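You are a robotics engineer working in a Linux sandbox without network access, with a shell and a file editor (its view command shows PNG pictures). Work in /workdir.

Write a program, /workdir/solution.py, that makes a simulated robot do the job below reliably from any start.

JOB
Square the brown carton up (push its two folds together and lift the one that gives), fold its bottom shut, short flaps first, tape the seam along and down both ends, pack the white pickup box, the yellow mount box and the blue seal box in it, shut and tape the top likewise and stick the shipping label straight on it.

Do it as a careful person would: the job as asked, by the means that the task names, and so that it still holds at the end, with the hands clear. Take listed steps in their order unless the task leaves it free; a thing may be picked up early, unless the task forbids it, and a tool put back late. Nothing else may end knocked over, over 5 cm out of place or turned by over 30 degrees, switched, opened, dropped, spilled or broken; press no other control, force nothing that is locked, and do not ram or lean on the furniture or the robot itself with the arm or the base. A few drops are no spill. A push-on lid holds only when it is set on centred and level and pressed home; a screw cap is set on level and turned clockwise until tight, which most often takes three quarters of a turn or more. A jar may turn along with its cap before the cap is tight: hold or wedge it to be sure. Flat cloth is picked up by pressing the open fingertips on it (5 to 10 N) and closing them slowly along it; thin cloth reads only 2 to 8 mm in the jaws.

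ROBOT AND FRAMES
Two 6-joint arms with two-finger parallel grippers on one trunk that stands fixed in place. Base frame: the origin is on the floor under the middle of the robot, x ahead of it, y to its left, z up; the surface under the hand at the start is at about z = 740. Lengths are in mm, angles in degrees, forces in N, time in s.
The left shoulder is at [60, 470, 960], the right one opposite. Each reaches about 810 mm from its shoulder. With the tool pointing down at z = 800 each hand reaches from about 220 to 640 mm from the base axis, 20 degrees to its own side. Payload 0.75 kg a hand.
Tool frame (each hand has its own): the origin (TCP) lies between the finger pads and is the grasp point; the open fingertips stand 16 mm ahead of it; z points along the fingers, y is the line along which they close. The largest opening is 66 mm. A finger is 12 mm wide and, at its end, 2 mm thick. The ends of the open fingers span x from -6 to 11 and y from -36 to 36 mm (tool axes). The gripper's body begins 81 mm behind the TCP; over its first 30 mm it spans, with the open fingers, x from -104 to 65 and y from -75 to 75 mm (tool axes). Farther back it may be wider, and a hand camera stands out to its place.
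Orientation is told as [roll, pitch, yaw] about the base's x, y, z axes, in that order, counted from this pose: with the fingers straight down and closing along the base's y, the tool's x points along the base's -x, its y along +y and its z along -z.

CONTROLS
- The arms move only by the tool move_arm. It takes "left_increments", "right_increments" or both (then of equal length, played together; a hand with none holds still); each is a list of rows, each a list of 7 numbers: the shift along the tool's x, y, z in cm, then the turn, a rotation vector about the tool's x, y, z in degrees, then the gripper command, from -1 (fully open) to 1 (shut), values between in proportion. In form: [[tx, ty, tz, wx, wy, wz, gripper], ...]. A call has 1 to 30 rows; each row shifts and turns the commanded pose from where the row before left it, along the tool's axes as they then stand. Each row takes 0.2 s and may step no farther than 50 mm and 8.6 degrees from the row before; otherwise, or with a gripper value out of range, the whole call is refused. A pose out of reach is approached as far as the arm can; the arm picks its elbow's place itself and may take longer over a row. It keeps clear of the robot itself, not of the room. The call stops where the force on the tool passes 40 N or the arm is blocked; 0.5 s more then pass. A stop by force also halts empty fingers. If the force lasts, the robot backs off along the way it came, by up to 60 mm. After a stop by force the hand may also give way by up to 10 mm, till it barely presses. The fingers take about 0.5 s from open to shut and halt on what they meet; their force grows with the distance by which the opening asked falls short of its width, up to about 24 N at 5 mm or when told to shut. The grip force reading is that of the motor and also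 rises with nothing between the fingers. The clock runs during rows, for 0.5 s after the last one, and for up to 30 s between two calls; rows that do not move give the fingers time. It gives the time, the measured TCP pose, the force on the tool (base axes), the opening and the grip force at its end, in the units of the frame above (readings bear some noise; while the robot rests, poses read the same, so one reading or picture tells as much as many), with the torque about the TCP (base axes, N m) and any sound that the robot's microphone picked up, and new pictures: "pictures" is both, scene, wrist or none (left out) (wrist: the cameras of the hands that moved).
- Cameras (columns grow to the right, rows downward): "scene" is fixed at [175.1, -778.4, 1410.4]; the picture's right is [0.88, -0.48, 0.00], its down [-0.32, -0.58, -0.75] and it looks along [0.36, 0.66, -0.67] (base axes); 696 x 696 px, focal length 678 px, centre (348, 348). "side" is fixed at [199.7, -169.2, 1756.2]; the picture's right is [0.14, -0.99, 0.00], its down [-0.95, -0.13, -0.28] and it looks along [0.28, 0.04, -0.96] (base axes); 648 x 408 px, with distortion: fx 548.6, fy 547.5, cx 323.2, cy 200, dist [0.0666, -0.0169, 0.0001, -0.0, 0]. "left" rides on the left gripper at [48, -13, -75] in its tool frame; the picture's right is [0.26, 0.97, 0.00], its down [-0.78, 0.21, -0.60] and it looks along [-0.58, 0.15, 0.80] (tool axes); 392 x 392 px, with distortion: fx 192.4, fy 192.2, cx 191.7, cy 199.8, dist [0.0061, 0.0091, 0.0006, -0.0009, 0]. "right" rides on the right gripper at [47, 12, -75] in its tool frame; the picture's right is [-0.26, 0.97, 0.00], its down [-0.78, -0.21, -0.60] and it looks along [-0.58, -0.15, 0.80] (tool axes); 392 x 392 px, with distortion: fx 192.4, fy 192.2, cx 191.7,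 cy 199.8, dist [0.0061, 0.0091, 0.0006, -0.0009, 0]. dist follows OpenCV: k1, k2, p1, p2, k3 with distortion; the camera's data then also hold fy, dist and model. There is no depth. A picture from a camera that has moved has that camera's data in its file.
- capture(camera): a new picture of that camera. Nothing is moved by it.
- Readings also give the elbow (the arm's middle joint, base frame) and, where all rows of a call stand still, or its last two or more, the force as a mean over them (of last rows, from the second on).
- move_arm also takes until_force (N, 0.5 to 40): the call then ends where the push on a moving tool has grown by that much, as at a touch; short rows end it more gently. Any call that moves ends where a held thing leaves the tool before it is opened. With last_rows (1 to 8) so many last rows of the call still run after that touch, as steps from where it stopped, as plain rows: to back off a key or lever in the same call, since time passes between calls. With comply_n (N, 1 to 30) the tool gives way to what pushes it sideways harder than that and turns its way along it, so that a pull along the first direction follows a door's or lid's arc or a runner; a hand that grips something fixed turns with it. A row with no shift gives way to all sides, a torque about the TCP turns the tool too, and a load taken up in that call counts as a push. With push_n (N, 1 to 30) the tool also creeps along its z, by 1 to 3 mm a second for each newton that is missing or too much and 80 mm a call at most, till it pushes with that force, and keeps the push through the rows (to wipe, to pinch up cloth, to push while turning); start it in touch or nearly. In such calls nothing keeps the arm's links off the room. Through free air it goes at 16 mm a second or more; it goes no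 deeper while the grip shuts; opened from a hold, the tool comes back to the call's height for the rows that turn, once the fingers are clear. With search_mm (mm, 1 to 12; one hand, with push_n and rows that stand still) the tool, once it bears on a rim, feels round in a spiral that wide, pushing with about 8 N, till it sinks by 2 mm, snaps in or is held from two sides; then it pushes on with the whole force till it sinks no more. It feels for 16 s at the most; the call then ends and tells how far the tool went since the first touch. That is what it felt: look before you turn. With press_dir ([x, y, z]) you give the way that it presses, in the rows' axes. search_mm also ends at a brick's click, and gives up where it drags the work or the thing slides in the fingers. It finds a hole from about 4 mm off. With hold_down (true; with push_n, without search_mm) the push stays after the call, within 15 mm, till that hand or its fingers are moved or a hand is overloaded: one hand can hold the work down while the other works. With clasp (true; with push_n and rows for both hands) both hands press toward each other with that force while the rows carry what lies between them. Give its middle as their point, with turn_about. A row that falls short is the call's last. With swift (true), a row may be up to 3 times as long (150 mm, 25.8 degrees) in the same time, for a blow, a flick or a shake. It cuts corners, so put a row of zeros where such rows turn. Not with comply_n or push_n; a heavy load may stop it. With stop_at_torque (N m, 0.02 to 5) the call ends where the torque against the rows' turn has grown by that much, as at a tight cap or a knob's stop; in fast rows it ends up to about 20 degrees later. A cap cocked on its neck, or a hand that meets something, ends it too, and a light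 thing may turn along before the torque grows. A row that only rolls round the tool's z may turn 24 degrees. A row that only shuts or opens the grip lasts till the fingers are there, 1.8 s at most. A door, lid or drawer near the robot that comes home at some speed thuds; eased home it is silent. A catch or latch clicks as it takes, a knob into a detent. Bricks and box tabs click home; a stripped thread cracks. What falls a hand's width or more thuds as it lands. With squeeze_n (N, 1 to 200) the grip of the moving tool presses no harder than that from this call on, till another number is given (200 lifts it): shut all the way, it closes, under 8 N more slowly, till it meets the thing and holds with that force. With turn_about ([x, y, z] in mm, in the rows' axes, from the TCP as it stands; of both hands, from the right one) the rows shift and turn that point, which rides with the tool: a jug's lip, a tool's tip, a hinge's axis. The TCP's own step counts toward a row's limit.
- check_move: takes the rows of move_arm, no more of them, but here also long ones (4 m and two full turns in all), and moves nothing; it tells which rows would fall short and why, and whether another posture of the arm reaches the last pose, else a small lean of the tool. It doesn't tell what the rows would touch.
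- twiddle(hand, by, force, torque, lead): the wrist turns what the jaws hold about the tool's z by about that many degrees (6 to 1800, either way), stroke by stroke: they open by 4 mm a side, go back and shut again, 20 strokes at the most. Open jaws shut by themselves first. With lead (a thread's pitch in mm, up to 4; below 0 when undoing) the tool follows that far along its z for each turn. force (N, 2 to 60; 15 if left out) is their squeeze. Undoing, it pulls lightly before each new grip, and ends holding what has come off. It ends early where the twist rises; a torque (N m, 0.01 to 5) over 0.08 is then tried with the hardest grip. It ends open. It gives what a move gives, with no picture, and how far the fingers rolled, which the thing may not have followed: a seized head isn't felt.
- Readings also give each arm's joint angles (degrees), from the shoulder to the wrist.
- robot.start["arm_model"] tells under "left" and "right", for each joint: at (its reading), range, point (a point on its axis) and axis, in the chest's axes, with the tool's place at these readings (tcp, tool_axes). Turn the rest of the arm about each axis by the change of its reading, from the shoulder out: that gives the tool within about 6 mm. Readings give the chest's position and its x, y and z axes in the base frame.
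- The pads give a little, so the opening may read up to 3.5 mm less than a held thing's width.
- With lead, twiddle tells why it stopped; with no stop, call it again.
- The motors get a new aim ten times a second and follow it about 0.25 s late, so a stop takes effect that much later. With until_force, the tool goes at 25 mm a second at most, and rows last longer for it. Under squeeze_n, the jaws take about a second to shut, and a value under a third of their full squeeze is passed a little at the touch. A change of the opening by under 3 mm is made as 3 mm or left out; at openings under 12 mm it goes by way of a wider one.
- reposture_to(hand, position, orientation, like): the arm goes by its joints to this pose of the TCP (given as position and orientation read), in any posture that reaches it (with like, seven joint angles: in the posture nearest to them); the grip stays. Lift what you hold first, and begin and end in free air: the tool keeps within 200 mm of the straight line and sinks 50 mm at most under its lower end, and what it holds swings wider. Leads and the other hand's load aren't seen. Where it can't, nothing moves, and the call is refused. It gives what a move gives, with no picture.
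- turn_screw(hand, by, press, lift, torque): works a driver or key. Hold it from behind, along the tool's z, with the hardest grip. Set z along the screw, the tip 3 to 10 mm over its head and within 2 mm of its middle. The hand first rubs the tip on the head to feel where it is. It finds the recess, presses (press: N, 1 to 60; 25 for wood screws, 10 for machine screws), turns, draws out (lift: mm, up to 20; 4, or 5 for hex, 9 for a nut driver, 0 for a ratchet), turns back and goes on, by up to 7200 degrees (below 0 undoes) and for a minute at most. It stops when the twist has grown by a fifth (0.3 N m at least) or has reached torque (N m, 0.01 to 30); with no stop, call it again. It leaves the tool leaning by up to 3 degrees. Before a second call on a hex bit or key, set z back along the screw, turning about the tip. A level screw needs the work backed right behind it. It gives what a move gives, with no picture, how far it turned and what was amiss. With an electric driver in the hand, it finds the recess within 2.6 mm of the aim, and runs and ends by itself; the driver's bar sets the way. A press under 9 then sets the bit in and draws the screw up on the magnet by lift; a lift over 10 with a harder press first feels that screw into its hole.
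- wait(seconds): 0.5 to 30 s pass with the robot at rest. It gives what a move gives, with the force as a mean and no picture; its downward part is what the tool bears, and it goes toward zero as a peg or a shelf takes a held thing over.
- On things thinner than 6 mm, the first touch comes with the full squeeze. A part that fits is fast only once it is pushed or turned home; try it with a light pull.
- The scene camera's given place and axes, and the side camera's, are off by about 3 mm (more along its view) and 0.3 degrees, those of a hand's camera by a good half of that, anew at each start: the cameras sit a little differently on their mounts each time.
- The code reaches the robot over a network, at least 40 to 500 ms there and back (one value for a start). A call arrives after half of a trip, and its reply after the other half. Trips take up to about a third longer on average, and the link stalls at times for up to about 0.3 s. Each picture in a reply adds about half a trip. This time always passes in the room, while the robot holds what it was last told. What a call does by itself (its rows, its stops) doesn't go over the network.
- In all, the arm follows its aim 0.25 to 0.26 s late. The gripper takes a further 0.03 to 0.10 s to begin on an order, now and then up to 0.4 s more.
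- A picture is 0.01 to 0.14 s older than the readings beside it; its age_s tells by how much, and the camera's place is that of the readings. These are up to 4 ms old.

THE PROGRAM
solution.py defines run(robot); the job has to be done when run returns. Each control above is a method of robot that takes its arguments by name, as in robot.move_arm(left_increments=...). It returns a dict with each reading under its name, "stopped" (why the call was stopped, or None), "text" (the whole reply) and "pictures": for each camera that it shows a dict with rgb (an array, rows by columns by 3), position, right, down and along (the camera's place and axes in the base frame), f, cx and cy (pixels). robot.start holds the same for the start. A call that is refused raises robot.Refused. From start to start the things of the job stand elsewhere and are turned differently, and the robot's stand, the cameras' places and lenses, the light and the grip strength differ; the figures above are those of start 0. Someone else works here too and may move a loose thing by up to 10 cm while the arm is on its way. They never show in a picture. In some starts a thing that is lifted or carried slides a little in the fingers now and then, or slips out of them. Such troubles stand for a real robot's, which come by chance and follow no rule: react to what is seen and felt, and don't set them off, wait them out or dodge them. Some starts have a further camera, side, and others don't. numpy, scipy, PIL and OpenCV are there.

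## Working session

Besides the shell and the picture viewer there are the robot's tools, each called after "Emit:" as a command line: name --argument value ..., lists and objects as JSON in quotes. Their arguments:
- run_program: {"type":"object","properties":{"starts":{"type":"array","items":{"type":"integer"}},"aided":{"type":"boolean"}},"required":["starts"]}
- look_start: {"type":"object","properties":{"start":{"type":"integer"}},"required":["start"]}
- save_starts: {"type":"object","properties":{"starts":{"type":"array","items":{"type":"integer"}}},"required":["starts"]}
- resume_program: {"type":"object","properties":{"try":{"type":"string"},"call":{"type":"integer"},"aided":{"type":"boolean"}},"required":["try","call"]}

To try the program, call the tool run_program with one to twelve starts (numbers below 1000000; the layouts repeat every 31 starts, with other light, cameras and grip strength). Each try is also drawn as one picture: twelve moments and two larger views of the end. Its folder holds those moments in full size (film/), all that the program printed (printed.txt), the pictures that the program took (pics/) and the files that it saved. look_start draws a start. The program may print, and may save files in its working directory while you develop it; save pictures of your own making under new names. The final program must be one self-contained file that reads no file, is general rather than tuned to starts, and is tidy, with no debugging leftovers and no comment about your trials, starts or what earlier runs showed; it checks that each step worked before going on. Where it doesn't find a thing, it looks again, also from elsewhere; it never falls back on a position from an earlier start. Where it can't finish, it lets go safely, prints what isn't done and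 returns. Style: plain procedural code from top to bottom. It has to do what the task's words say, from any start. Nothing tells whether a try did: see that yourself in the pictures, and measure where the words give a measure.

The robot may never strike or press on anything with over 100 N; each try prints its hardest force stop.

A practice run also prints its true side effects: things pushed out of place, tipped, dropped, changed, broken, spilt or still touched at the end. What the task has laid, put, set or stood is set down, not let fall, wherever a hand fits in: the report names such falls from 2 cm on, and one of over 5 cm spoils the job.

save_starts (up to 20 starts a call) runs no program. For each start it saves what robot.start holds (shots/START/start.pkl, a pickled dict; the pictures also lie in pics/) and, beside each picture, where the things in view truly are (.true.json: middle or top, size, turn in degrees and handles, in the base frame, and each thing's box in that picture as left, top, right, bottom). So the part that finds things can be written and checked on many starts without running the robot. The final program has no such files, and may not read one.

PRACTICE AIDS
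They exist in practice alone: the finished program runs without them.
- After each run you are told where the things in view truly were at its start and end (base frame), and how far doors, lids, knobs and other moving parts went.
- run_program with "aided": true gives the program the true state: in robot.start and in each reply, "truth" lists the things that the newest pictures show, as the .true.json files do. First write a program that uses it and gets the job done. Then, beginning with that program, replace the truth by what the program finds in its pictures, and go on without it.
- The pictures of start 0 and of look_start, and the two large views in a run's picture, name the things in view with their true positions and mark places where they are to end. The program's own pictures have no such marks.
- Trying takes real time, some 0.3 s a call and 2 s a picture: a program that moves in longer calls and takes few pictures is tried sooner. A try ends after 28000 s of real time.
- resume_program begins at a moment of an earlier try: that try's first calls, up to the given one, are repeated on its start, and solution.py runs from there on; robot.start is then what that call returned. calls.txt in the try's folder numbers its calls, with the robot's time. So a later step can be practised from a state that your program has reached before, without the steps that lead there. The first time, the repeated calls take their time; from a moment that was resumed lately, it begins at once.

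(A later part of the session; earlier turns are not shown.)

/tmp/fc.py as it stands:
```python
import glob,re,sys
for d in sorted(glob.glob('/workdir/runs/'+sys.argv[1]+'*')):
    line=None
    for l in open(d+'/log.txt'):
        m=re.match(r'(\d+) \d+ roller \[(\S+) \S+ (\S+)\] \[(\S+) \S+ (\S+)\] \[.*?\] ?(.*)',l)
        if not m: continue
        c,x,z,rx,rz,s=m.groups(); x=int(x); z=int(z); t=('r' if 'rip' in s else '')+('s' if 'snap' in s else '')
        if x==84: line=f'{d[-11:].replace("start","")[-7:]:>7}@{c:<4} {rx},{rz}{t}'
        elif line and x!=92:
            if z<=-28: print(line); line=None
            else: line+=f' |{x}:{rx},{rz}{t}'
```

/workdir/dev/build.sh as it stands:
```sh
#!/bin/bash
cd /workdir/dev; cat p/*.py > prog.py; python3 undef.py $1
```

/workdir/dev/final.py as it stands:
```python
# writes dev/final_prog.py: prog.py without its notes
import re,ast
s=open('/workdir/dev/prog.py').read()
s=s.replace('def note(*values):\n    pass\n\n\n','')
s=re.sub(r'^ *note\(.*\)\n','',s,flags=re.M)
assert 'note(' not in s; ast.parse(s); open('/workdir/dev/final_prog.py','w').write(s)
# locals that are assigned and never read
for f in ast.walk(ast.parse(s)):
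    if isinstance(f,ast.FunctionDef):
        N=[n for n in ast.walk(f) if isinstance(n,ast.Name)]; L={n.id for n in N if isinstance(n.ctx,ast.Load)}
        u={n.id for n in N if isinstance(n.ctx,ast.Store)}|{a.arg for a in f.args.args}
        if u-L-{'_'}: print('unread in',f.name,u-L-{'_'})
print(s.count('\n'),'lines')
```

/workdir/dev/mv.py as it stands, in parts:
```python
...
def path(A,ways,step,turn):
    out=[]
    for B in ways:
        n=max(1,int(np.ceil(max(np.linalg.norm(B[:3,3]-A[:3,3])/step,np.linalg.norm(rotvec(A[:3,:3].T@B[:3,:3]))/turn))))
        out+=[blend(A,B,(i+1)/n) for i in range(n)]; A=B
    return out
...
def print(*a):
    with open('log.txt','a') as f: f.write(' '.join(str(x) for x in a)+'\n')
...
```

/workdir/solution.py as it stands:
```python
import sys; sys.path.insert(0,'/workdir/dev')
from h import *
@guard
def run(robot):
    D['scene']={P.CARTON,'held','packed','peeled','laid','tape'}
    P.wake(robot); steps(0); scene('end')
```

```bash
cd /workdir; python3 /tmp/fc.py 098; python3 dev/corners.py 098; dev/l 098 line | awk '$3=="line" && $5>0.04'
```

```text
 98_113@378  87,16r |96:87,15 |118:120,10r |128:129,-1 |134:129,-13 |126:128,-10r
 98_113@778  83,16r |96:90,15 |118:117,12r |128:131,2 |134:132,-13 |126:132,-17r
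 98_114@538  88,22r |96:88,20 |118:116,17r |128:129,12 |134:136,-10 |126:135,-11r
 98_114@921  85,18r |96:90,16 |118:121,12r |128:130,-1 |134:130,-13 |126:129,-12r
 98_125@420  89,12r |96:85,14 |118:125,-5r |128:124,1 |134:126,-12 |126:124,-11r
 98_125@841  88,11r |96:86,13 |118:117,10r |128:128,1 |134:129,-12 |126:128,-14r
 98_222@439  93,15r |96:86,15r |118:118,12r |128:131,-0 |134:131,-12 |126:131,-10r
 98_222@846  86,11r |96:87,13 |118:124,3r |128:125,3 |134:128,-11 |126:128,-12r
 98_230@474  87,15r |96:86,16r |118:114,14r |128:130,7 |134:135,-8 |126:134,-10r
 98_230@869  88,14r |96:88,14 |118:115,11r |128:128,2 |134:132,-12 |126:130,-12r
 98_233@574  91,15r |96:88,14 |118:117,11r |128:129,-1 |134:129,-11 |126:129,-12r
 98_233@966  89,13r |96:90,12 |118:116,9r |128:127,3 |134:132,-12 |126:130,-16r
 98_237@378  87,16r |96:87,17 |118:117,14r |128:131,3 |134:132,-10 |126:132,-13r
 98_237@768  90,16r |96:88,15 |118:117,13r |128:128,5 |134:132,-12 |126:131,-12r
 098_29@459  90,19r |96:90,16 |118:116,13r |128:128,7 |134:133,-11 |126:132,-16r
 098_29@860  91,16r |96:89,14 |118:117,11r |128:130,4 |134:135,-10 |126:133,-13r
 098_53@437  90,17r |96:90,16 |118:117,13r |128:128,5 |134:131,-8 |126:130,-12r
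 098_53@837  88,19r |96:90,16r |118:116,14 |128:127,10 |134:136,-10 |126:135,-16r
 098_54@399  88,17r |96:88,16 |118:118,13r |128:130,0 |134:130,-11 |126:130,-10r
 098_54@818  85,15r |96:87,14 |118:120,11r |128:130,-1 |134:130,-13 |126:131,-15r
```

View /tmp/a.png

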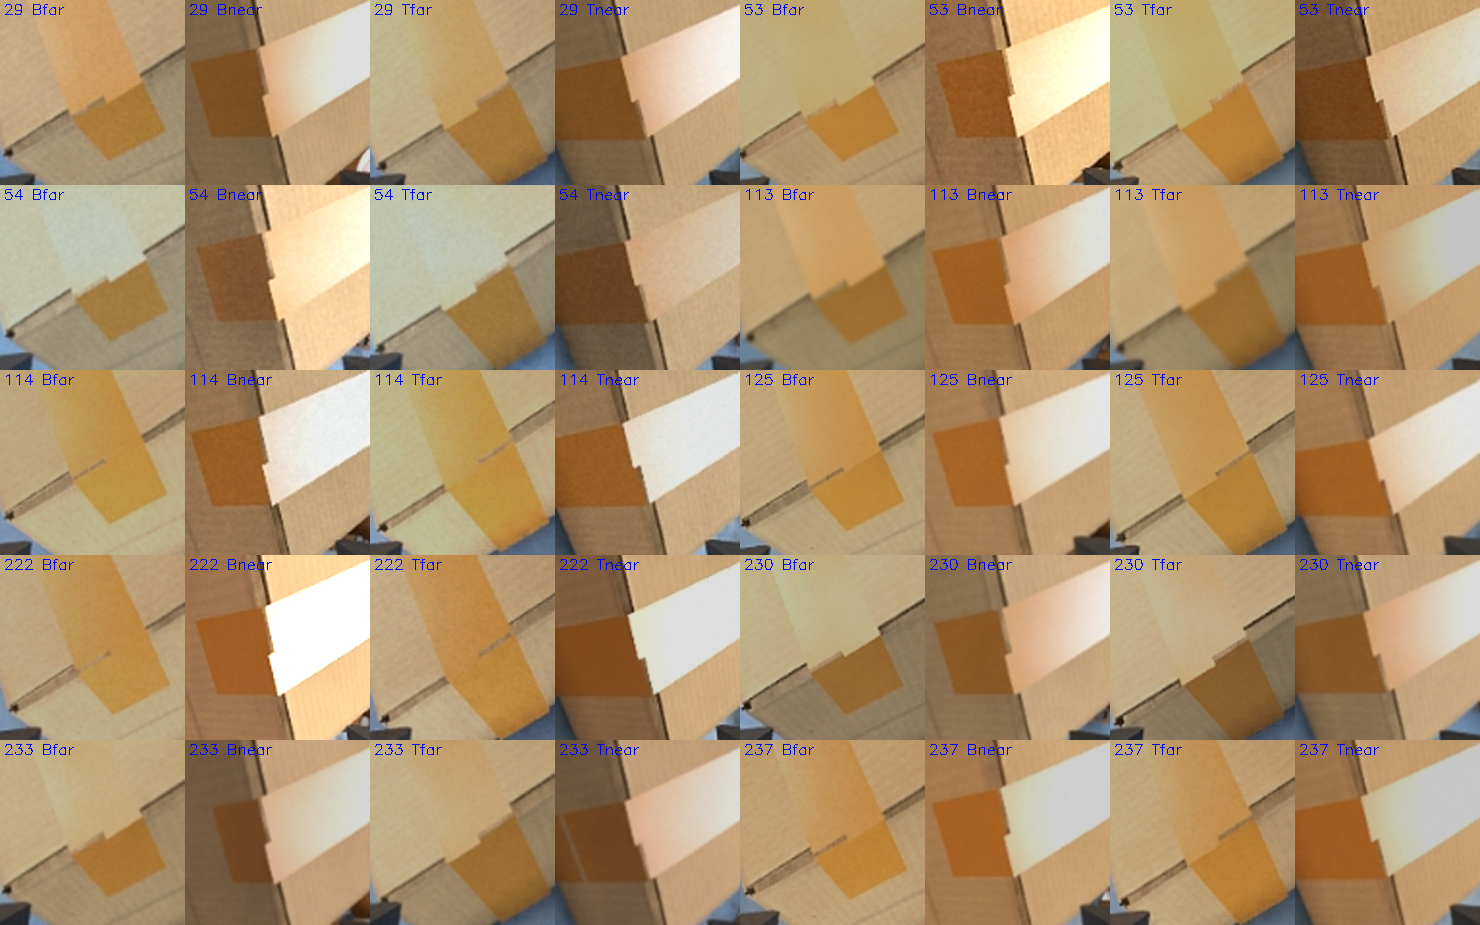

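```bash
cd /workdir; ls runs/098_start233/pics | grep png | tail -22 | tr '\n' ' '; grep -n "roller" runs/098_start233/log.txt | awk '$0 ~ /^[0-9]+:9[3-6]/' | cut -c1-140 | head -30; sed -n 60,150p dev/p/7_tape.py
```

```text
804_scene.png 813_left.png 819_left.png 832_scene.png 839_left.png 844_left.png 858_scene.png 864_left.png 869_right.png 872_scene.png 885_right.png 890_left.png 894_scene.png 916_right.png 921_left.png 924_scene.png 940_left.png 946_right.png 949_scene.png 976_scene.png 981_left.png 986_left.png 191:942 2100 roller [10 190 -45] [10 189 -44] [-0 0 -1] 
192:943 2103 roller [10 109 -45] [10 114 -45] [-0 -3 -1] 
193:944 2105 roller [10 109 -45] [10 110 -45] [0 -3 -1] 
194:945 2106 roller [0 125 -40] [-1 123 -43] [0 -2 1] 
195:946 2109 roller [-60 115 40] [-58 113 42] [-1 -1 0] 
196:947 2112 roller [-160 0 40] [-161 0 44] [-0 -1 -3] 
197:948 2114 roller [-155 0 -35] [-156 -1 -31] [0 -0 -6] 
198:949 2115 roller [-145 0 -52] [-145 -1 -51] [0 1 -6] 
199:950 2117 roller [-126 0 -52] [-123 0 -63] [0 0 2] 
200:951 2119 roller [-123 0 -30] [-124 2 -38] [0 -1 8] 
201:952 2120 roller [-123 0 -30] [-123 1 -33] [0 -2 10] 
202:953 2122 roller [-123 0 -8] [-126 -3 -8] [0 0 10] 
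203:954 2124 roller [-123 0 -52] [-124 -5 -37] [0 4 -0] rip
204:955 2125 roller [-123 0 -30] [-128 4 -41] [0 1 7] rip
205:956 2126 roller [-123 0 -30] [-127 -2 -30] [0 2 7] rip
206:957 2128 roller [-123 0 -8] [-129 -0 -11] [0 3 9] rip
207:958 2130 roller [-123 0 16] [-107 2 26] [0 1 2] 
208:959 2132 roller [-98 0 31] [-97 3 27] [-0 -1 5] 
209:960 2134 roller [-96 0 16] [-96 1 14] [0 -2 0] rip
210:961 2135 roller [-96 0 16] [-96 1 14] [1 -2 0] 
211:964 2141 roller [-30 0 14] [-20 -4 14] [-3 -1 0] rip, rip
212:965 2144 roller [30 0 14] [39 -3 13] [-6 -0 0] rip, rip
213:966 2146 roller [84 0 14] [89 0 13] [-7 -0 0] rip
        roll((-145, 0, -52), 6, until=lambda x, y, z: abs(y) < 3 and abs(z + 52) < 7, step=15)

    carry(GUN, LEFT, approach)
    wall, unheard = roll((-END - ROLLER_RADIUS, 0, -52), 6, 4.5 * X, on_wall)[0], {-30, -8}
    for push in (5.5, 7, 8.5):
        for z, more in ((-30, 0), (-8, 0.8)):
            roll((wall, 0, z), 6, (push + more) * X, on_wall, lambda x, y, reached: reached > z - 7)
            unheard -= {z} if "rip" in sounds[-1] else set()
        if not unheard or push > 8:
            break
        roll((wall, 0, -52), 6, 4 * X, on_wall)
    roll((wall, 0, 16), 3, 1.5 * X, on_wall, lambda x, y, z: z > 12 or x > wall + 12, step=6)
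    for ahead in wall + np.array([25, 35, 45]):
        lag[0] = 0
        roll((ahead, 0, 31), until=lambda x, y, z: x > ahead - 3 and z > 26, step=6)
        lag[2] = 0
        for _ in range(2):
            past, _, top = roll((ahead + 2, 0, 15.5), 0, X - 12 * Z, on_top)
        if past > wall + 19 and top > 8:
            break
        lag[0] = 0
        roll((wall - 8, 0, 31), step=6)
    else:
        raise Trouble("the roller does not get over the near edge")

    withdraw([RIGHT], 50 * Z)
    withdraw([RIGHT], seam[:3, :3] @ (-90, -110, 30))
    for x, lean in ((-30, 6), (30, 12), (84, 16)):
        if roll((x, 0, top), lean, 2 * X - 12 * Z, (0.5, 0.5, 0))[2] < top - 15:
            raise Trouble("the roller has left the top")
    move({RIGHT: fork_at(seam, (-65, -10, 50), 20, 40)})
    go({RIGHT: fork_at(seam, (-65, -10, 20), 20, 40)})
    move({RIGHT: pushing(RIGHT, fork_at(seam, (-65, -10, CARD), 20, 40), -18 * Z)}, step=8)

    wall = END + ROLLER_RADIUS
    level = max(range(70, 88, 2), key=lambda lean: lean + 9 * min(room_at((wall, 0, -52), lean) - 12, 0))
    roll((92, 0, top), 30, -5 * Z, (0.5, 1, 0))
    roll((96, 0, top), 62, -4 * Z, (0.5, 1, 0))
    roll((wall - 8, 0, top), level - 8, X - 5 * Z, on_top, lambda x, y, z: x > wall - 12)
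    for out in (3, 8, 12, 16):
        if roll((wall + out, 0, max(-12, 12 - 3 * out)), level, -Z, on_top, step=6)[2] < -3:
            break
    lag[0], since = 0, len(sounds)
    wall = roll((wall, 0, -12), level, -5 * X, on_wall, step=6)[0]
    for push in (6, 8):
        roll((wall, 0, -30), level, -push * X, on_wall)
        roll((wall, 0, -52), level, -(push + 1) * X, on_wall, lambda x, y, z: z < -48)
        if "rip" in "".join(sounds[since + 1:]) or push > 7:
            break
        roll((wall, 0, -8), level, -push * X, on_wall, lambda x, y, z: z > -14)
    roll((wall + 12, 0, -50), 65, -X, on_wall)
    roll((wall + 40, 0, -45), 40, free=on_wall)
    roll((wall + 60, 0, top + 30), 35, step=20)
    withdraw([RIGHT], 70 * Z)
    arm.hold = gun_hold()


def seam_shows(view, end):
    """Whether the view shows the dark line of a bare seam just before this end."""
    across = apply(seam_frame(), [[(end * x, y, CARD) for x in (98, 102)] for y in range(-12, 13)])
    pixels = project(view, camera_of(view), across)[0]
    shade = sample(view.red, pixels)
    line = np.minimum(shade[:-8], shade[8:]) - shade[4:-4]
    note("line", end, line.max())
    return line.max() > 0.15 and not sample(view.hidden, pixels, 0, 1).any()


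def tape_is_whole():
    """Looks at the seam from both ends and from above; on both sides of it, tape differs in colour from the card."""
    turn_to(ACROSS)
    seam = seam_frame()
    path = [((x, 0, CARD), Z) for x in range(-100, 101, 10)]
    path += [((end * END, 0, -z), end * X) for end in (-1, 1) for z in (12, 20, 28, 36)]
    points, normals = (np.array(part, float) for part in zip(*path))
    contrast, bare = np.full((2, len(points)), np.nan), False
    for side in SIDES:
        end = -SIGN[side]
        for x, tilt in ((END, 50), (END / 3, 15)):
            view = look_at(side, apply(seam, end * x * X), tilt, bearing(-end * seam[:3, 0]), 170, 0)
            camera = camera_of(view)
            spots = points + np.multiply.outer([(-9, 9), (-44, 44)], Y)[:, :, None]
            pixels, sight = project(view, camera, apply(seam, spots))[0], apply(inverse(seam), camera[:3, 3]) - points
            seen = (sight * normals).sum(1) > 0.25 * np.linalg.norm(sight, axis=1)
            tape, card = np.stack([sample(colour, pixels) for colour in (view.red, view.green, view.blue)], -1)
            seen = seen & ~sample(view.hidden, pixels, 0, 1).any(0)
            contrast = np.fmax(contrast, np.where(seen, np.linalg.norm(tape - card, axis=2), np.nan))
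            bare |= seam_shows(view, end)
        rest(side)
    note("tape", " ".join(f"{100 * value:.0f}" for value in np.fmin(*contrast)))
    return not bare and (contrast < 0.1).any(0).sum() < 2
```

```bash
cd /workdir; ls runs/098_start233/pics | grep -E "^10[0-9][0-9].*png" | tr '\n' ' '; python3 - <<'E'
import cv2,numpy as np,glob
fs=[f for f in sorted(glob.glob('runs/098_start233/pics/10[23]*_right.png'))]
print(fs)
ims=[]
for f in fs[-2:]:
    im=cv2.imread(f); im=cv2.resize(im[30:200,110:280],(680,680),interpolation=cv2.INTER_CUBIC).astype(np.float32)*1.5
    ims.append(np.clip(im,0,255).astype(np.uint8))
cv2.imwrite('/tmp/a.png',np.hstack(ims))
E
```

```text
1047_right.png 1052_left.png 1056_scene.png 1071_left.png 1076_right.png 1080_scene.png 1083_left.png 1086_left.png 1091_right.png 1094_right.png 1097_scene.png []Traceback (most recent call last):
  File "<stdin>", line 8, in <module>
    return _nx.concatenate(arrs, 1, dtype=dtype, casting=casting)
           ~~~~~~~~~~~~~~~^^^^^^^^^^^^^^^^^^^^^^^^^^^^^^^^^^^^^^^
ValueError: need at least one array to concatenate
```

View /tmp/a.png

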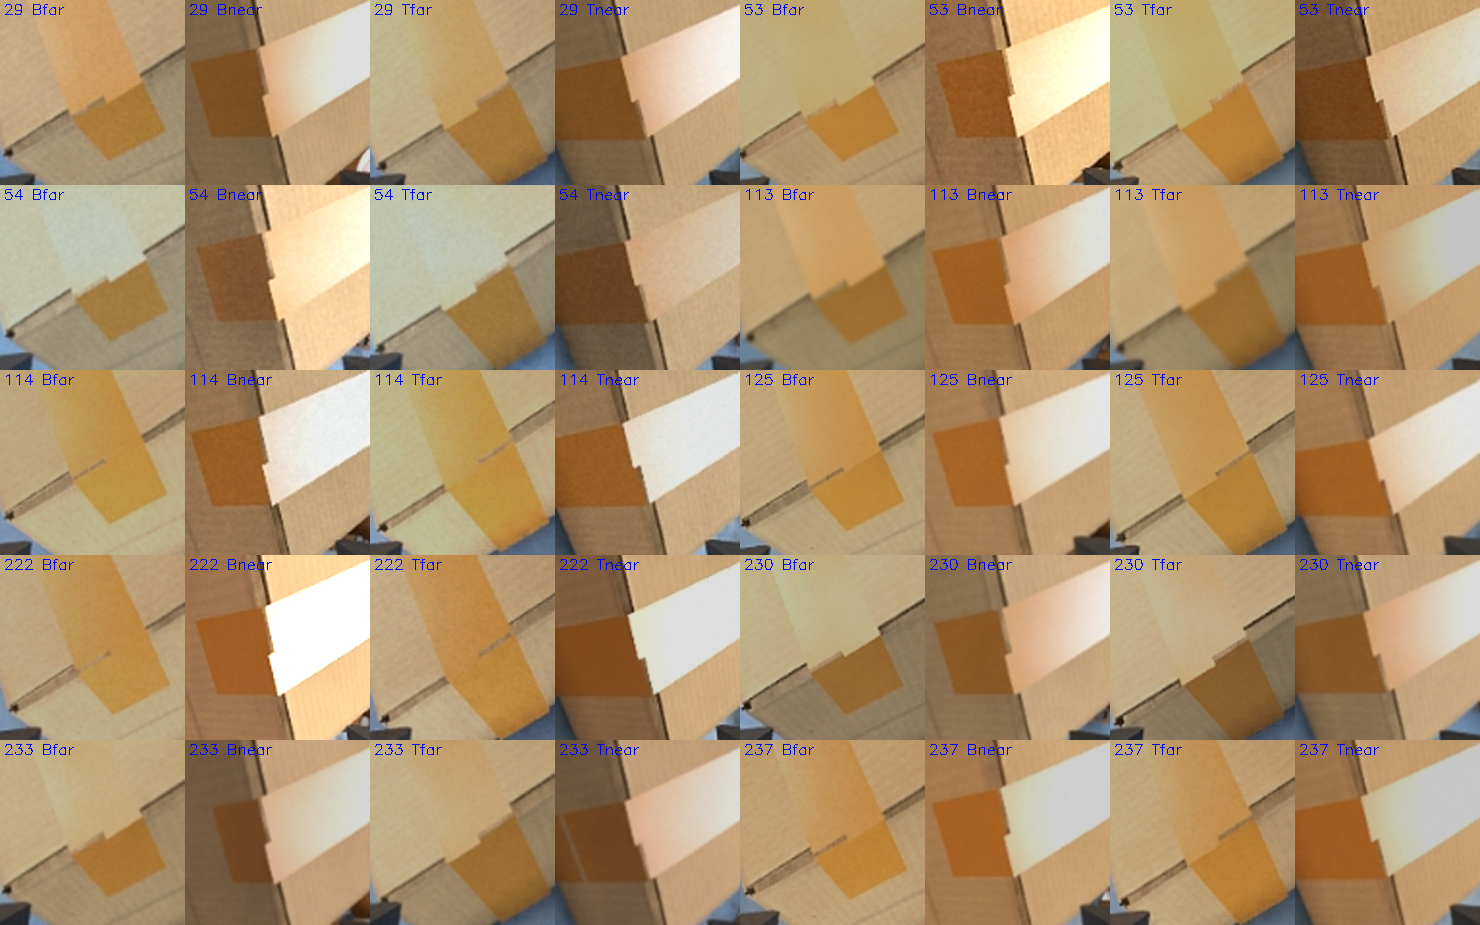

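```bash
cd /workdir; python3 - <<'E'
import cv2,numpy as np,glob
ims=[]
for f in ['runs/098_start233/pics/1091_right.png','runs/098_start233/pics/1094_right.png']:
    im=cv2.imread(f); im=cv2.resize(im[30:200,110:280],(510,510),interpolation=cv2.INTER_CUBIC).astype(np.float32)*1.5
    ims.append(np.clip(im,0,255).astype(np.uint8))
cv2.imwrite('/tmp/a.png',np.hstack(ims))
E
python3 - <<'E'
import glob,os
print(sorted(int(os.path.basename(f).split('_')[0]) for f in glob.glob('/workdir/runs/098_start233/pics/*right.png'))[-14:])
E
```

```text
[751, 773, 786, 790, 869, 885, 916, 946, 1047, 1076, 1091, 1094, 1100, 1112]
```

View /tmp/a.png

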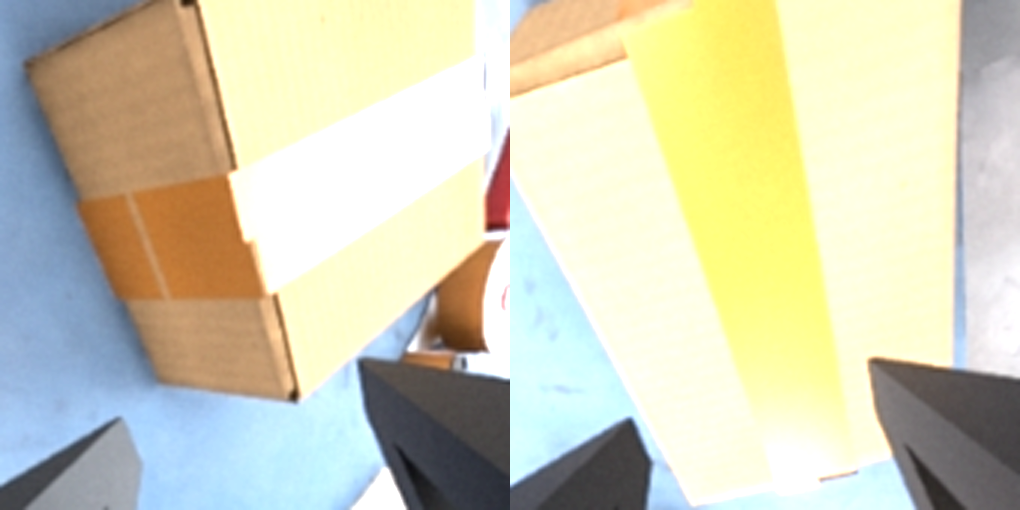

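```bash
cd /workdir/dev; ./build.sh x; python3 final.py; cp final_prog.py ../solution.py; cp final_prog.py ../bak/final_099.py; cp -r p ../bak/p_099; diff ../bak/final_095.py ../solution.py; wc ../solution.py; timeout 550 ./dall 2>&1 | tail -25
```

```text
unused ['box_look', 'run', 'standing']
long []
2355 lines
1956c1956
<     roll((wall - 14, 0, top), level - 8, X - 5 * Z, on_top, lambda x, y, z: x > wall - 20)
---
>     roll((wall - 8, 0, top), level - 8, X - 5 * Z, on_top, lambda x, y, z: x > wall - 12)
1974a1975,1983
> def seam_shows(view, end):
>     """Whether the view shows the dark line of a bare seam just before this end."""
>     across = apply(seam_frame(), [[(end * x, y, CARD) for x in (98, 102)] for y in range(-12, 13)])
>     pixels = project(view, camera_of(view), across)[0]
>     shade = sample(view.red, pixels)
>     line = np.minimum(shade[:-8], shade[8:]) - shade[4:-4]
>     return line.max() > 0.15 and not sample(view.hidden, pixels, 0, 1).any()
> 
> 
1982c1991
<     contrast = np.full((2, len(points)), np.nan)
---
>     contrast, bare = np.full((2, len(points)), np.nan), False
1993a2003
>             bare |= seam_shows(view, end)
1995c2005
<     return (contrast < 0.1).any(0).sum() < 2
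---
>     return not bare and (contrast < 0.1).any(0).sum() < 2
2172c2182
<     jaws([RIGHT], 0)
---
>     jaws([RIGHT], 0, 18)
  2355  13504 104744 ../solution.py
ok: 0 1 4 5 7 8 9 10 11 12 15 16 20 21 22 23 24 25 26 28 30
```

```bash
cd /workdir; grep -n "box_look\|standing" solution.py | head; python3 -m pyflakes solution.py 2>/dev/null | head
```

```text
634:def standing(size):
696:    **{name: standing(size) for name, size in BOXES.items()}}
940:def box_look(name, tint):
950:         **{name: box_look(name, tint) for name, tint in zip(BOXES, (white, yellow, blue))}}
1652:    """The frame on the open end of the standing carton, level with the hinges; x runs along the seam to the left."""
1662:    """Slides the standing carton to an x, y and yaw, with the fingers astride two opposite upright edges."""
```

Emit:
run_program --starts '[241,242,243,244,245,246,247,248,249,250,251,252]'

```text
start 241: the program ran to its end; ended at 1855 s after 979 calls; force stops 0; side effects: none; picture: runs/099_start241/film.png
truly, at the start (base frame, mm): brown carton middle [279.0, -100.0, 742.0], turned -84.0 degrees; white pickup box middle [292.0, -427.0, 757.0], turned -131.0 degrees; brown carton inside top [234.0, -105.0, 818.0], turned -84.0 degrees; yellow mount box middle [286.0, 255.0, 760.0], turned 59.0 degrees; blue seal box middle [253.0, 100.0, 755.0], turned -148.0 degrees; shipping label middle [494.0, -435.0, 815.0], turned -95.0 degrees; brown carton back top flap middle [383.0, -239.0, 751.0], turned to 0.0 degrees (shut 90.0, open 0.0); brown carton back wall middle [295.0, -249.0, 751.0], turned to 178.0 degrees (shut 90.0, open 0.0); brown carton left wall middle [275.0, -65.0, 748.0], turned to 2.0 degrees (shut 90.0, open 0.0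); brown carton left top flap middle [359.0, -56.0, 748.0], turned to 0.0 degrees (shut 90.0, open 0.0); label feeder middle [520.0, -437.0, 777.0], turned -95.0 degrees; brown carton left bottom flap middle [190.0, -74.0, 748.0], turned to 0.0 degrees (shut 90.0, open 0.0); brown carton front top flap middle [367.0, -90.0, 742.0], turned to 0.0 degrees (shut 90.0, open 0.0); brown carton back bottom flap middle [207.0, -259.0, 751.0], turned to 0.0 degrees (shut 90.0, open 0.0); brown carton front bottom flap middle [190.0, -110.0, 742.0], turned to 0.0 degrees (shut 90.0, open 0.0); red tape gun middle [454.0, 227.0, 769.0], turned -86.0 degrees
truly, at the end (base frame, mm): brown carton middle [473.0, -105.0, 792.0], turned -90.0 degrees; white pickup box middle [363.0, -151.0, 764.0], turned -91.0 degrees; brown carton inside top [396.0, -105.0, 748.0], turned -90.0 degrees; yellow mount box middle [428.0, -159.0, 767.0], turned 89.0 degrees; blue seal box middle [398.0, -50.0, 762.0], turned -89.0 degrees; shipping label middle [363.0, -113.0, 845.0], turned -1.0 degrees; brown carton right top flap middle [394.0, -182.0, 839.0], turned to 89.9 degrees (shut 90.0, open 0.0); label feeder middle [520.0, -437.0, 777.0], turned -95.0 degrees; brown carton right wall middle [395.0, -220.0, 792.0], turned to 87.4 degrees (shut 90.0, open 0.0)
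truly, parts that move: brown carton back top flap turns from 90 (shut) to 0 (open) degrees: 0 at the start, -32.1 to 90.3 on the way, 90.2 at the end; brown carton back wall turns from 90 (shut) to 0 (open) degrees: 178 at the start, 45 to 178 on the way, 92.6 at the end; brown carton left wall turns from 90 (shut) to 0 (open) degrees: 2 at the start, 2 to 135 on the way, 87.4 at the end; brown carton left top flap turns from 90 (shut) to 0 (open) degrees: 0 at the start, -0.4 to 99.4 on the way, 89.9 at the end; brown carton left bottom flap turns from 90 (shut) to 0 (open) degrees: 0 at the start, 0 to 102.3 on the way, 89.7 at the end; brown carton front top flap turns from 90 (shut) to 0 (open) degrees: 0 at the start, -37.8 to 90.3 on the way, 90.2 at the end; brown carton back bottom flap turns from 90 (shut) to 0 (open) degrees: 0 at the start, 0 to 90.3 on the way, 90 at the end; brown carton front bottom flap turns from 90 (shut) to 0 (open) degrees: 0 at the start, -4 to 90.3 on the way, 90 at the end
The carton is packed, taped and labelled.

start 242: the program ran to its end; ended at 2537 s after 1183 calls; force stops 0; side effects: none; picture: runs/099_start242/film.png
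truly, at the start (base frame, mm): brown carton middle [390.0, -167.0, 742.0], turned -71.0 degrees; white pickup box middle [315.0, -540.0, 757.0], turned -84.0 degrees; brown carton inside top [348.0, -181.0, 818.0], turned -71.0 degrees; yellow mount box middle [321.0, 192.0, 760.0], turned 78.0 degrees; blue seal box middle [393.0, 10.0, 755.0], turned -176.0 degrees; shipping label middle [543.0, -460.0, 815.0], turned -91.0 degrees; brown carton left bottom flap middle [299.0, -161.0, 748.0], turned to 0.0 degrees (shut 90.0, open 0.0); brown carton left wall middle [379.0, -134.0, 748.0], turned to 2.0 degrees (shut 90.0, open 0.0); brown carton front bottom flap middle [306.0, -196.0, 742.0], turned to 0.0 degrees (shut 90.0, open 0.0); brown carton left top flap middle [459.0, -106.0, 748.0], turned to 0.0 degrees (shut 90.0, open 0.0); brown carton front top flap middle [474.0, -138.0, 742.0], turned to 0.0 degrees (shut 90.0, open 0.0); brown carton back bottom flap middle [355.0, -338.0, 751.0], turned to 0.0 degrees (shut 90.0, open 0.0); brown carton back wall middle [439.0, -309.0, 751.0], turned to 178.0 degrees (shut 90.0, open 0.0); brown carton back top flap middle [523.0, -280.0, 751.0], turned to 0.0 degrees (shut 90.0, open 0.0); label feeder middle [569.0, -461.0, 777.0], turned -91.0 degrees; red tape gun middle [550.0, 174.0, 769.0], turned -94.0 degrees
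truly, at the end (base frame, mm): brown carton middle [472.0, -107.0, 792.0], turned -90.0 degrees; white pickup box middle [364.0, -155.0, 764.0], turned 92.0 degrees; brown carton inside top [395.0, -108.0, 748.0], turned -90.0 degrees; yellow mount box middle [432.0, -165.0, 767.0], turned 94.0 degrees; blue seal box middle [395.0, -59.0, 762.0], turned 2.0 degrees; shipping label middle [364.0, -113.0, 845.0], turned 0.0 degrees; brown carton right top flap middle [394.0, -185.0, 839.0], turned to 89.9 degrees (shut 90.0, open 0.0); brown carton right wall middle [395.0, -223.0, 792.0], turned to 87.4 degrees (shut 90.0, open 0.0)
truly, parts that move: brown carton left bottom flap turns from 90 (shut) to 0 (open) degrees: 0 at the start, 0 to 101.2 on the way, 89.7 at the end; brown carton left wall turns from 90 (shut) to 0 (open) degrees: 2 at the start, 2 to 135 on the way, 87.4 at the end; brown carton front bottom flap turns from 90 (shut) to 0 (open) degrees: 0 at the start, -3.4 to 90.3 on the way, 90 at the end; brown carton left top flap turns from 90 (shut) to 0 (open) degrees: 0 at the start, -0.2 to 99.5 on the way, 89.9 at the end; brown carton front top flap turns from 90 (shut) to 0 (open) degrees: 0 at the start, -38.8 to 90.3 on the way, 90.2 at the end; brown carton back bottom flap turns from 90 (shut) to 0 (open) degrees: 0 at the start, 0 to 90.3 on the way, 90 at the end; brown carton back wall turns from 90 (shut) to 0 (open) degrees: 178 at the start, 45 to 178 on the way, 92.6 at the end; brown carton back top flap turns from 90 (shut) to 0 (open) degrees: 0 at the start, -35.4 to 90.3 on the way, 90.3 at the end
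The carton is packed, taped and labelled.

start 243: the program ran to its end; ended at 819 s after 413 calls; force stops 0; side effects: none; picture: runs/099_start243/film.png
truly, at the start (base frame, mm): white pickup box middle [380.0, -408.0, 757.0], turned 44.0 degrees; brown carton inside top [414.0, 39.0, 818.0], turned -90.0 degrees; yellow mount box middle [368.0, 284.0, 760.0], turned -10.0 degrees; blue seal box middle [388.0, 191.0, 755.0], turned 168.0 degrees; shipping label middle [490.0, -350.0, 815.0], turned -90.0 degrees; brown carton back bottom flap middle [370.0, -111.0, 751.0], turned to 0.0 degrees (shut 90.0, open 0.0); brown carton right bottom flap middle [374.0, -146.0, 744.0], turned to -0.0 degrees (shut 90.0, open 0.0); brown carton left bottom flap middle [374.0, 74.0, 748.0], turned to 0.0 degrees (shut 90.0, open 0.0); brown carton front bottom flap middle [370.0, 39.0, 742.0], turned to 0.0 degrees (shut 90.0, open 0.0); brown carton back wall middle [459.0, -111.0, 751.0], turned to 178.0 degrees (shut 90.0, open 0.0); brown carton right wall middle [458.0, -146.0, 744.0], turned to 2.0 degrees (shut 90.0, open 0.0); brown carton left wall middle [459.0, 74.0, 748.0], turned to 2.0 degrees (shut 90.0, open 0.0); brown carton back top flap middle [547.0, -111.0, 751.0], turned to 0.0 degrees (shut 90.0, open 0.0); brown carton right top flap middle [543.0, -146.0, 744.0], turned to -0.0 degrees (shut 90.0, open 0.0); brown carton left top flap middle [544.0, 74.0, 748.0], turned to 0.0 degrees (shut 90.0, open 0.0); red tape gun middle [524.0, 331.0, 769.0], turned -80.0 degrees
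truly, at the end (base frame, mm): brown carton middle [380.0, -59.0, 866.0], turned -100.0 degrees; white pickup box middle [380.0, -408.0, 757.0], turned 44.0 degrees; yellow mount box middle [373.0, 423.0, 760.0], turned -10.0 degrees; blue seal box middle [392.0, 505.0, 755.0], turned 168.0 degrees; shipping label middle [490.0, -350.0, 815.0], turned -90.0 degrees; brown carton right bottom flap middle [443.0, -148.0, 915.0], turned to 88.0 degrees (shut 90.0, open 0.0); brown carton right wall middle [435.0, -185.0, 866.0], turned to 88.0 degrees (shut 90.0, open 0.0); label feeder middle [516.0, -350.0, 777.0], turned -90.0 degrees; brown carton front bottom flap middle [379.0, -58.0, 955.0], turned to -1.4 degrees (shut 90.0, open 0.0); brown carton back bottom flap middle [509.0, -87.0, 949.0], turned to 34.3 degrees (shut 90.0, open 0.0)
truly, parts that move: brown carton back bottom flap turns from 90 (shut) to 0 (open) degrees: 0 at the start, -0.2 to 69.5 on the way, 34.3 at the end; brown carton right bottom flap turns from 90 (shut) to 0 (open) degrees: -0 at the start, -0.1 to 106.6 on the way, 88 at the end; brown carton left bottom flap turns from 90 (shut) to 0 (open) degrees: 0 at the start, -0.1 to 101.4 on the way, 82.4 at the end; brown carton front bottom flap turns from 90 (shut) to 0 (open) degrees: 0 at the start, -2.5 to 0.4 on the way, -1.4 at the end; brown carton back wall turns from 90 (shut) to 0 (open) degrees: 178 at the start, 45 to 178 on the way, 92 at the end; brown carton right wall turns from 90 (shut) to 0 (open) degrees: 2 at the start, 2 to 135 on the way, 88 at the end; brown carton left wall turns from 90 (shut) to 0 (open) degrees: 2 at the start, 2 to 135 on the way, 88 at the end; brown carton back top flap turns from 90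 (shut) to 0 (open) degrees: 0 at the start, -4.3 to 3.3 on the way, 1.1 at the end
Could not shut and tape its bottom: the left hand cannot reach [361. -97. 987.].
Could not shut and tape its bottom: the left hand cannot reach [367. -96. 987.].
Could not shut and tape its bottom: the left hand cannot reach [371. -99. 981.].
Could not shut and tape its bottom: the left hand cannot reach [371. -99. 981.].
Not done: shut and tape its bottom, turn it over, pack the boxes, shut and tape its top, stick the label on, put the tape gun back, take the hands away.

start 244: the program ran to its end; ended at 1987 s after 1021 calls; force stops 0; side effects: none; picture: runs/099_start244/film.png
truly, at the start (base frame, mm): brown carton middle [389.0, -92.0, 742.0], turned -98.0 degrees; white pickup box middle [347.0, -466.0, 757.0], turned 74.0 degrees; brown carton inside top [344.0, -86.0, 818.0], turned -98.0 degrees; yellow mount box middle [317.0, 345.0, 760.0], turned -43.0 degrees; blue seal box middle [335.0, 95.0, 755.0], turned -144.0 degrees; shipping label middle [555.0, -363.0, 815.0], turned -101.0 degrees; brown carton back top flap middle [455.0, -254.0, 751.0], turned to 0.0 degrees (shut 90.0, open 0.0); brown carton back wall middle [367.0, -241.0, 751.0], turned to 178.0 degrees (shut 90.0, open 0.0); brown carton back bottom flap middle [279.0, -228.0, 751.0], turned to 0.0 degrees (shut 90.0, open 0.0); label feeder middle [581.0, -368.0, 777.0], turned -101.0 degrees; brown carton left bottom flap middle [310.0, -45.0, 748.0], turned to 0.0 degrees (shut 90.0, open 0.0); brown carton front top flap middle [477.0, -105.0, 742.0], turned to 0.0 degrees (shut 90.0, open 0.0); brown carton front bottom flap middle [301.0, -80.0, 742.0], turned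 to 0.0 degrees (shut 90.0, open 0.0); brown carton left wall middle [394.0, -58.0, 748.0], turned to 2.0 degrees (shut 90.0, open 0.0); brown carton left top flap middle [478.0, -70.0, 748.0], turned to 0.0 degrees (shut 90.0, open 0.0)
truly, at the end (base frame, mm): brown carton middle [470.0, 9.0, 792.0], turned -92.0 degrees; white pickup box middle [362.0, -36.0, 764.0], turned 89.0 degrees; brown carton inside top [393.0, 11.0, 748.0], turned -92.0 degrees; yellow mount box middle [427.0, -43.0, 767.0], turned 88.0 degrees; shipping label middle [363.0, 8.0, 845.0], turned -2.0 degrees
truly, parts that move: brown carton back top flap turns from 90 (shut) to 0 (open) degrees: 0 at the start, -32.9 to 90.3 on the way, 90.3 at the end; brown carton back wall turns from 90 (shut) to 0 (open) degrees: 178 at the start, 45 to 178 on the way, 92.6 at the end; brown carton back bottom flap turns from 90 (shut) to 0 (open) degrees: 0 at the start, -0.5 to 90.3 on the way, 90 at the end; brown carton left bottom flap turns from 90 (shut) to 0 (open) degrees: 0 at the start, 0 to 104.6 on the way, 89.7 at the end; brown carton front top flap turns from 90 (shut) to 0 (open) degrees: 0 at the start, -39.2 to 90.3 on the way, 90.2 at the end; brown carton front bottom flap turns from 90 (shut) to 0 (open) degrees: 0 at the start, -3.2 to 90.3 on the way, 90 at the end; brown carton left wall turns from 90 (shut) to 0 (open) degrees: 2 at the start, 2 to 135 on the way, 87.4 at the end; brown carton left top flap turns from 90 (shut) to 0 (open) degrees: 0 at the start, -0.4 to 100.1 on the way, 90 at the end
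The carton is packed, taped and labelled.

start 245: the program ran to its end; ended at 2432 s after 1177 calls; force stops 0; side effects: none; picture: runs/099_start245/film.png
truly, at the start (base frame, mm): brown carton middle [410.0, -148.0, 742.0], turned -85.0 degrees; white pickup box middle [392.0, -447.0, 757.0], turned 177.0 degrees; brown carton inside top [365.0, -152.0, 818.0], turned -85.0 degrees; yellow mount box middle [300.0, 214.0, 760.0], turned 137.0 degrees; blue seal box middle [281.0, 71.0, 755.0], turned -1.0 degrees; shipping label middle [532.0, -512.0, 815.0], turned -111.0 degrees; brown carton back wall middle [423.0, -297.0, 751.0], turned to 178.0 degrees (shut 90.0, open 0.0); brown carton right wall middle [426.0, -332.0, 744.0], turned to 2.0 degrees (shut 90.0, open 0.0); brown carton back bottom flap middle [334.0, -305.0, 751.0], turned to 0.0 degrees (shut 90.0, open 0.0); brown carton right bottom flap middle [341.0, -339.0, 744.0], turned to -0.0 degrees (shut 90.0, open 0.0); brown carton left bottom flap middle [322.0, -120.0, 748.0], turned to 0.0 degrees (shut 90.0, open 0.0); brown carton back top flap middle [511.0, -289.0, 751.0], turned to 0.0 degrees (shut 90.0, open 0.0); brown carton right top flap middle [510.0, -325.0, 744.0], turned to -0.0 degrees (shut 90.0, open 0.0); brown carton left wall middle [407.0, -113.0, 748.0], turned to 2.0 degrees (shut 90.0, open 0.0); brown carton front bottom flap middle [321.0, -155.0, 742.0], turned to 0.0 degrees (shut 90.0, open 0.0); red tape gun middle [469.0, 198.0, 769.0], turned -72.0 degrees
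truly, at the end (base frame, mm): brown carton middle [464.0, -110.0, 792.0], turned -93.0 degrees; white pickup box middle [353.0, -149.0, 764.0], turned -93.0 degrees; brown carton inside top [387.0, -106.0, 748.0], turned -93.0 degrees; yellow mount box middle [418.0, -160.0, 767.0], turned -91.0 degrees; blue seal box middle [391.0, -52.0, 762.0], turned -2.0 degrees; shipping label middle [356.0, -108.0, 845.0], turned -2.0 degrees; brown carton right top flap middle [382.0, -182.0, 839.0], turned to 90.0 degrees (shut 90.0, open 0.0); brown carton right wall middle [382.0, -221.0, 792.0], turned to 88.1 degrees (shut 90.0, open 0.0)
truly, parts that move: brown carton back wall turns from 90 (shut) to 0 (open) degrees: 178 at the start, 45 to 178 on the way, 91.9 at the end; brown carton right wall turns from 90 (shut) to 0 (open) degrees: 2 at the start, 2 to 135 on the way, 88.1 at the end; brown carton back bottom flap turns from 90 (shut) to 0 (open) degrees: 0 at the start, 0 to 90.3 on the way, 90 at the end; brown carton right bottom flap turns from 90 (shut) to 0 (open) degrees: -0 at the start, -0.3 to 102 on the way, 89.7 at the end; brown carton left bottom flap turns from 90 (shut) to 0 (open) degrees: 0 at the start, -0.3 to 103.1 on the way, 89.7 at the end; brown carton back top flap turns from 90 (shut) to 0 (open) degrees: 0 at the start, -33.3 to 90.3 on the way, 90.3 at the end; brown carton right top flap turns from 90 (shut) to 0 (open) degrees: -0 at the start, -0.8 to 99.6 on the way, 90 at the end; brown carton left wall turns from 90 (shut) to 0 (open) degrees: 2 at the start, 2 to 135 on the way, 88.1 at the end
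Could not shut and tape its bottom: the carton is not as expected.
Could not shut and tape its top: the carton is not as expected.
Could not put the tape gun back: the carton is not as expected.
The carton is packed, taped and labelled.

start 246: the program ran to its end; ended at 1950 s after 955 calls; force stops 0; side effects: none; picture: runs/099_start246/film.png
truly, at the start (base frame, mm): white pickup box middle [388.0, -458.0, 757.0], turned -48.0 degrees; brown carton inside top [380.0, -105.0, 818.0], turned -95.0 degrees; yellow mount box middle [403.0, 304.0, 760.0], turned -122.0 degrees; blue seal box middle [335.0, 63.0, 755.0], turned -11.0 degrees; shipping label middle [492.0, -496.0, 815.0], turned -90.0 degrees; brown carton left bottom flap middle [343.0, -67.0, 748.0], turned to 0.0 degrees (shut 90.0, open 0.0); brown carton back wall middle [411.0, -259.0, 751.0], turned to 178.0 degrees (shut 90.0, open 0.0); brown carton back bottom flap middle [322.0, -251.0, 751.0], turned to 0.0 degrees (shut 90.0, open 0.0); brown carton right wall middle [407.0, -294.0, 744.0], turned to 2.0 degrees (shut 90.0, open 0.0); brown carton right bottom flap middle [323.0, -286.0, 744.0], turned to -0.0 degrees (shut 90.0, open 0.0); brown carton front bottom flap middle [336.0, -101.0, 742.0], turned to 0.0 degrees (shut 90.0, open 0.0); brown carton back top flap middle [499.0, -267.0, 751.0], turned to 0.0 degrees (shut 90.0, open 0.0); brown carton right top flap middle [492.0, -301.0, 744.0], turned to -0.0 degrees (shut 90.0, open 0.0); brown carton left wall middle [427.0, -74.0, 748.0], turned to 2.0 degrees (shut 90.0, open 0.0); label feeder middle [518.0, -496.0, 777.0], turned -90.0 degrees; brown carton left top flap middle [512.0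, -82.0, 748.0], turned to 0.0 degrees (shut 90.0, open 0.0)
truly, at the end (base frame, mm): brown carton middle [464.0, 8.0, 792.0], turned -92.0 degrees; white pickup box middle [351.0, -31.0, 764.0], turned -92.0 degrees; yellow mount box middle [417.0, -42.0, 767.0], turned 87.0 degrees; blue seal box middle [388.0, 67.0, 762.0], turned -93.0 degrees; shipping label middle [356.0, 8.0, 845.0], turned -2.0 degrees; label feeder middle [518.0, -496.0, 777.0], turned -90.0 degrees
truly, parts that move: brown carton left bottom flap turns from 90 (shut) to 0 (open) degrees: 0 at the start, -0.5 to 101.8 on the way, 89.7 at the end; brown carton back wall turns from 90 (shut) to 0 (open) degrees: 178 at the start, 45 to 178 on the way, 92.6 at the end; brown carton back bottom flap turns from 90 (shut) to 0 (open) degrees: 0 at the start, 0 to 90.3 on the way, 90 at the end; brown carton right wall turns from 90 (shut) to 0 (open) degrees: 2 at the start, 2 to 135 on the way, 87.4 at the end; brown carton right bottom flap turns from 90 (shut) to 0 (open) degrees: -0 at the start, -1.2 to 100 on the way, 89.7 at the end; brown carton front bottom flap turns from 90 (shut) to 0 (open) degrees: 0 at the start, -3.4 to 90.3 on the way, 90 at the end; brown carton back top flap turns from 90 (shut) to 0 (open) degrees: 0 at the start, -33.5 to 90.3 on the way, 90.3 at the end; brown carton right top flap turns from 90 (shut) to 0 (open) degrees: -0 at the start, -1.1 to 99.8 on the way, 90 at the end
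The carton is packed, taped and labelled.

start 247: the program ran to its end; ended at 1031 s after 546 calls; force stops 0; side effects: none; picture: runs/099_start247/film.png
truly, at the start (base frame, mm): brown carton middle [460.0, -125.0, 742.0], turned -90.0 degrees; white pickup box middle [340.0, -550.0, 757.0], turned 18.0 degrees; brown carton inside top [415.0, -125.0, 818.0], turned -90.0 degrees; yellow mount box middle [348.0, 178.0, 760.0], turned -154.0 degrees; blue seal box middle [327.0, 30.0, 755.0], turned 56.0 degrees; shipping label middle [490.0, -500.0, 815.0], turned -90.0 degrees; brown carton left bottom flap middle [375.0, -90.0, 748.0], turned to 0.0 degrees (shut 90.0, open 0.0); brown carton left wall middle [460.0, -90.0, 748.0], turned to 2.0 degrees (shut 90.0, open 0.0); brown carton front bottom flap middle [371.0, -125.0, 742.0], turned to 0.0 degrees (shut 90.0, open 0.0); red tape gun middle [524.0, 181.0, 769.0], turned -80.0 degrees; brown carton back bottom flap middle [371.0, -275.0, 751.0], turned to 0.0 degrees (shut 90.0, open 0.0); brown carton left top flap middle [545.0, -90.0, 748.0], turned to 0.0 degrees (shut 90.0, open 0.0); brown carton back wall middle [460.0, -275.0, 751.0], turned to 178.0 degrees (shut 90.0, open 0.0); label feeder middle [516.0, -500.0, 777.0], turned -90.0 degrees; brown carton front top flap middle [549.0, -125.0, 742.0], turned to 0.0 degrees (shut 90.0, open 0.0); brown carton right top flap middle [545.0, -310.0, 744.0], turned to -0.0 degrees (shut 90.0, open 0.0)
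truly, at the end (base frame, mm): brown carton middle [314.0, 44.0, 866.0], turned -135.0 degrees; white pickup box middle [340.0, -550.0, 757.0], turned 18.0 degrees; brown carton inside top [369.0, -10.0, 911.0], turned -135.0 degrees; yellow mount box middle [342.0, 342.0, 760.0], turned -154.0 degrees; blue seal box middle [543.0, 401.0, 755.0], turned 56.0 degrees; shipping label middle [490.0, -500.0, 815.0], turned -90.0 degrees; label feeder middle [516.0, -500.0, 777.0], turned -90.0 degrees
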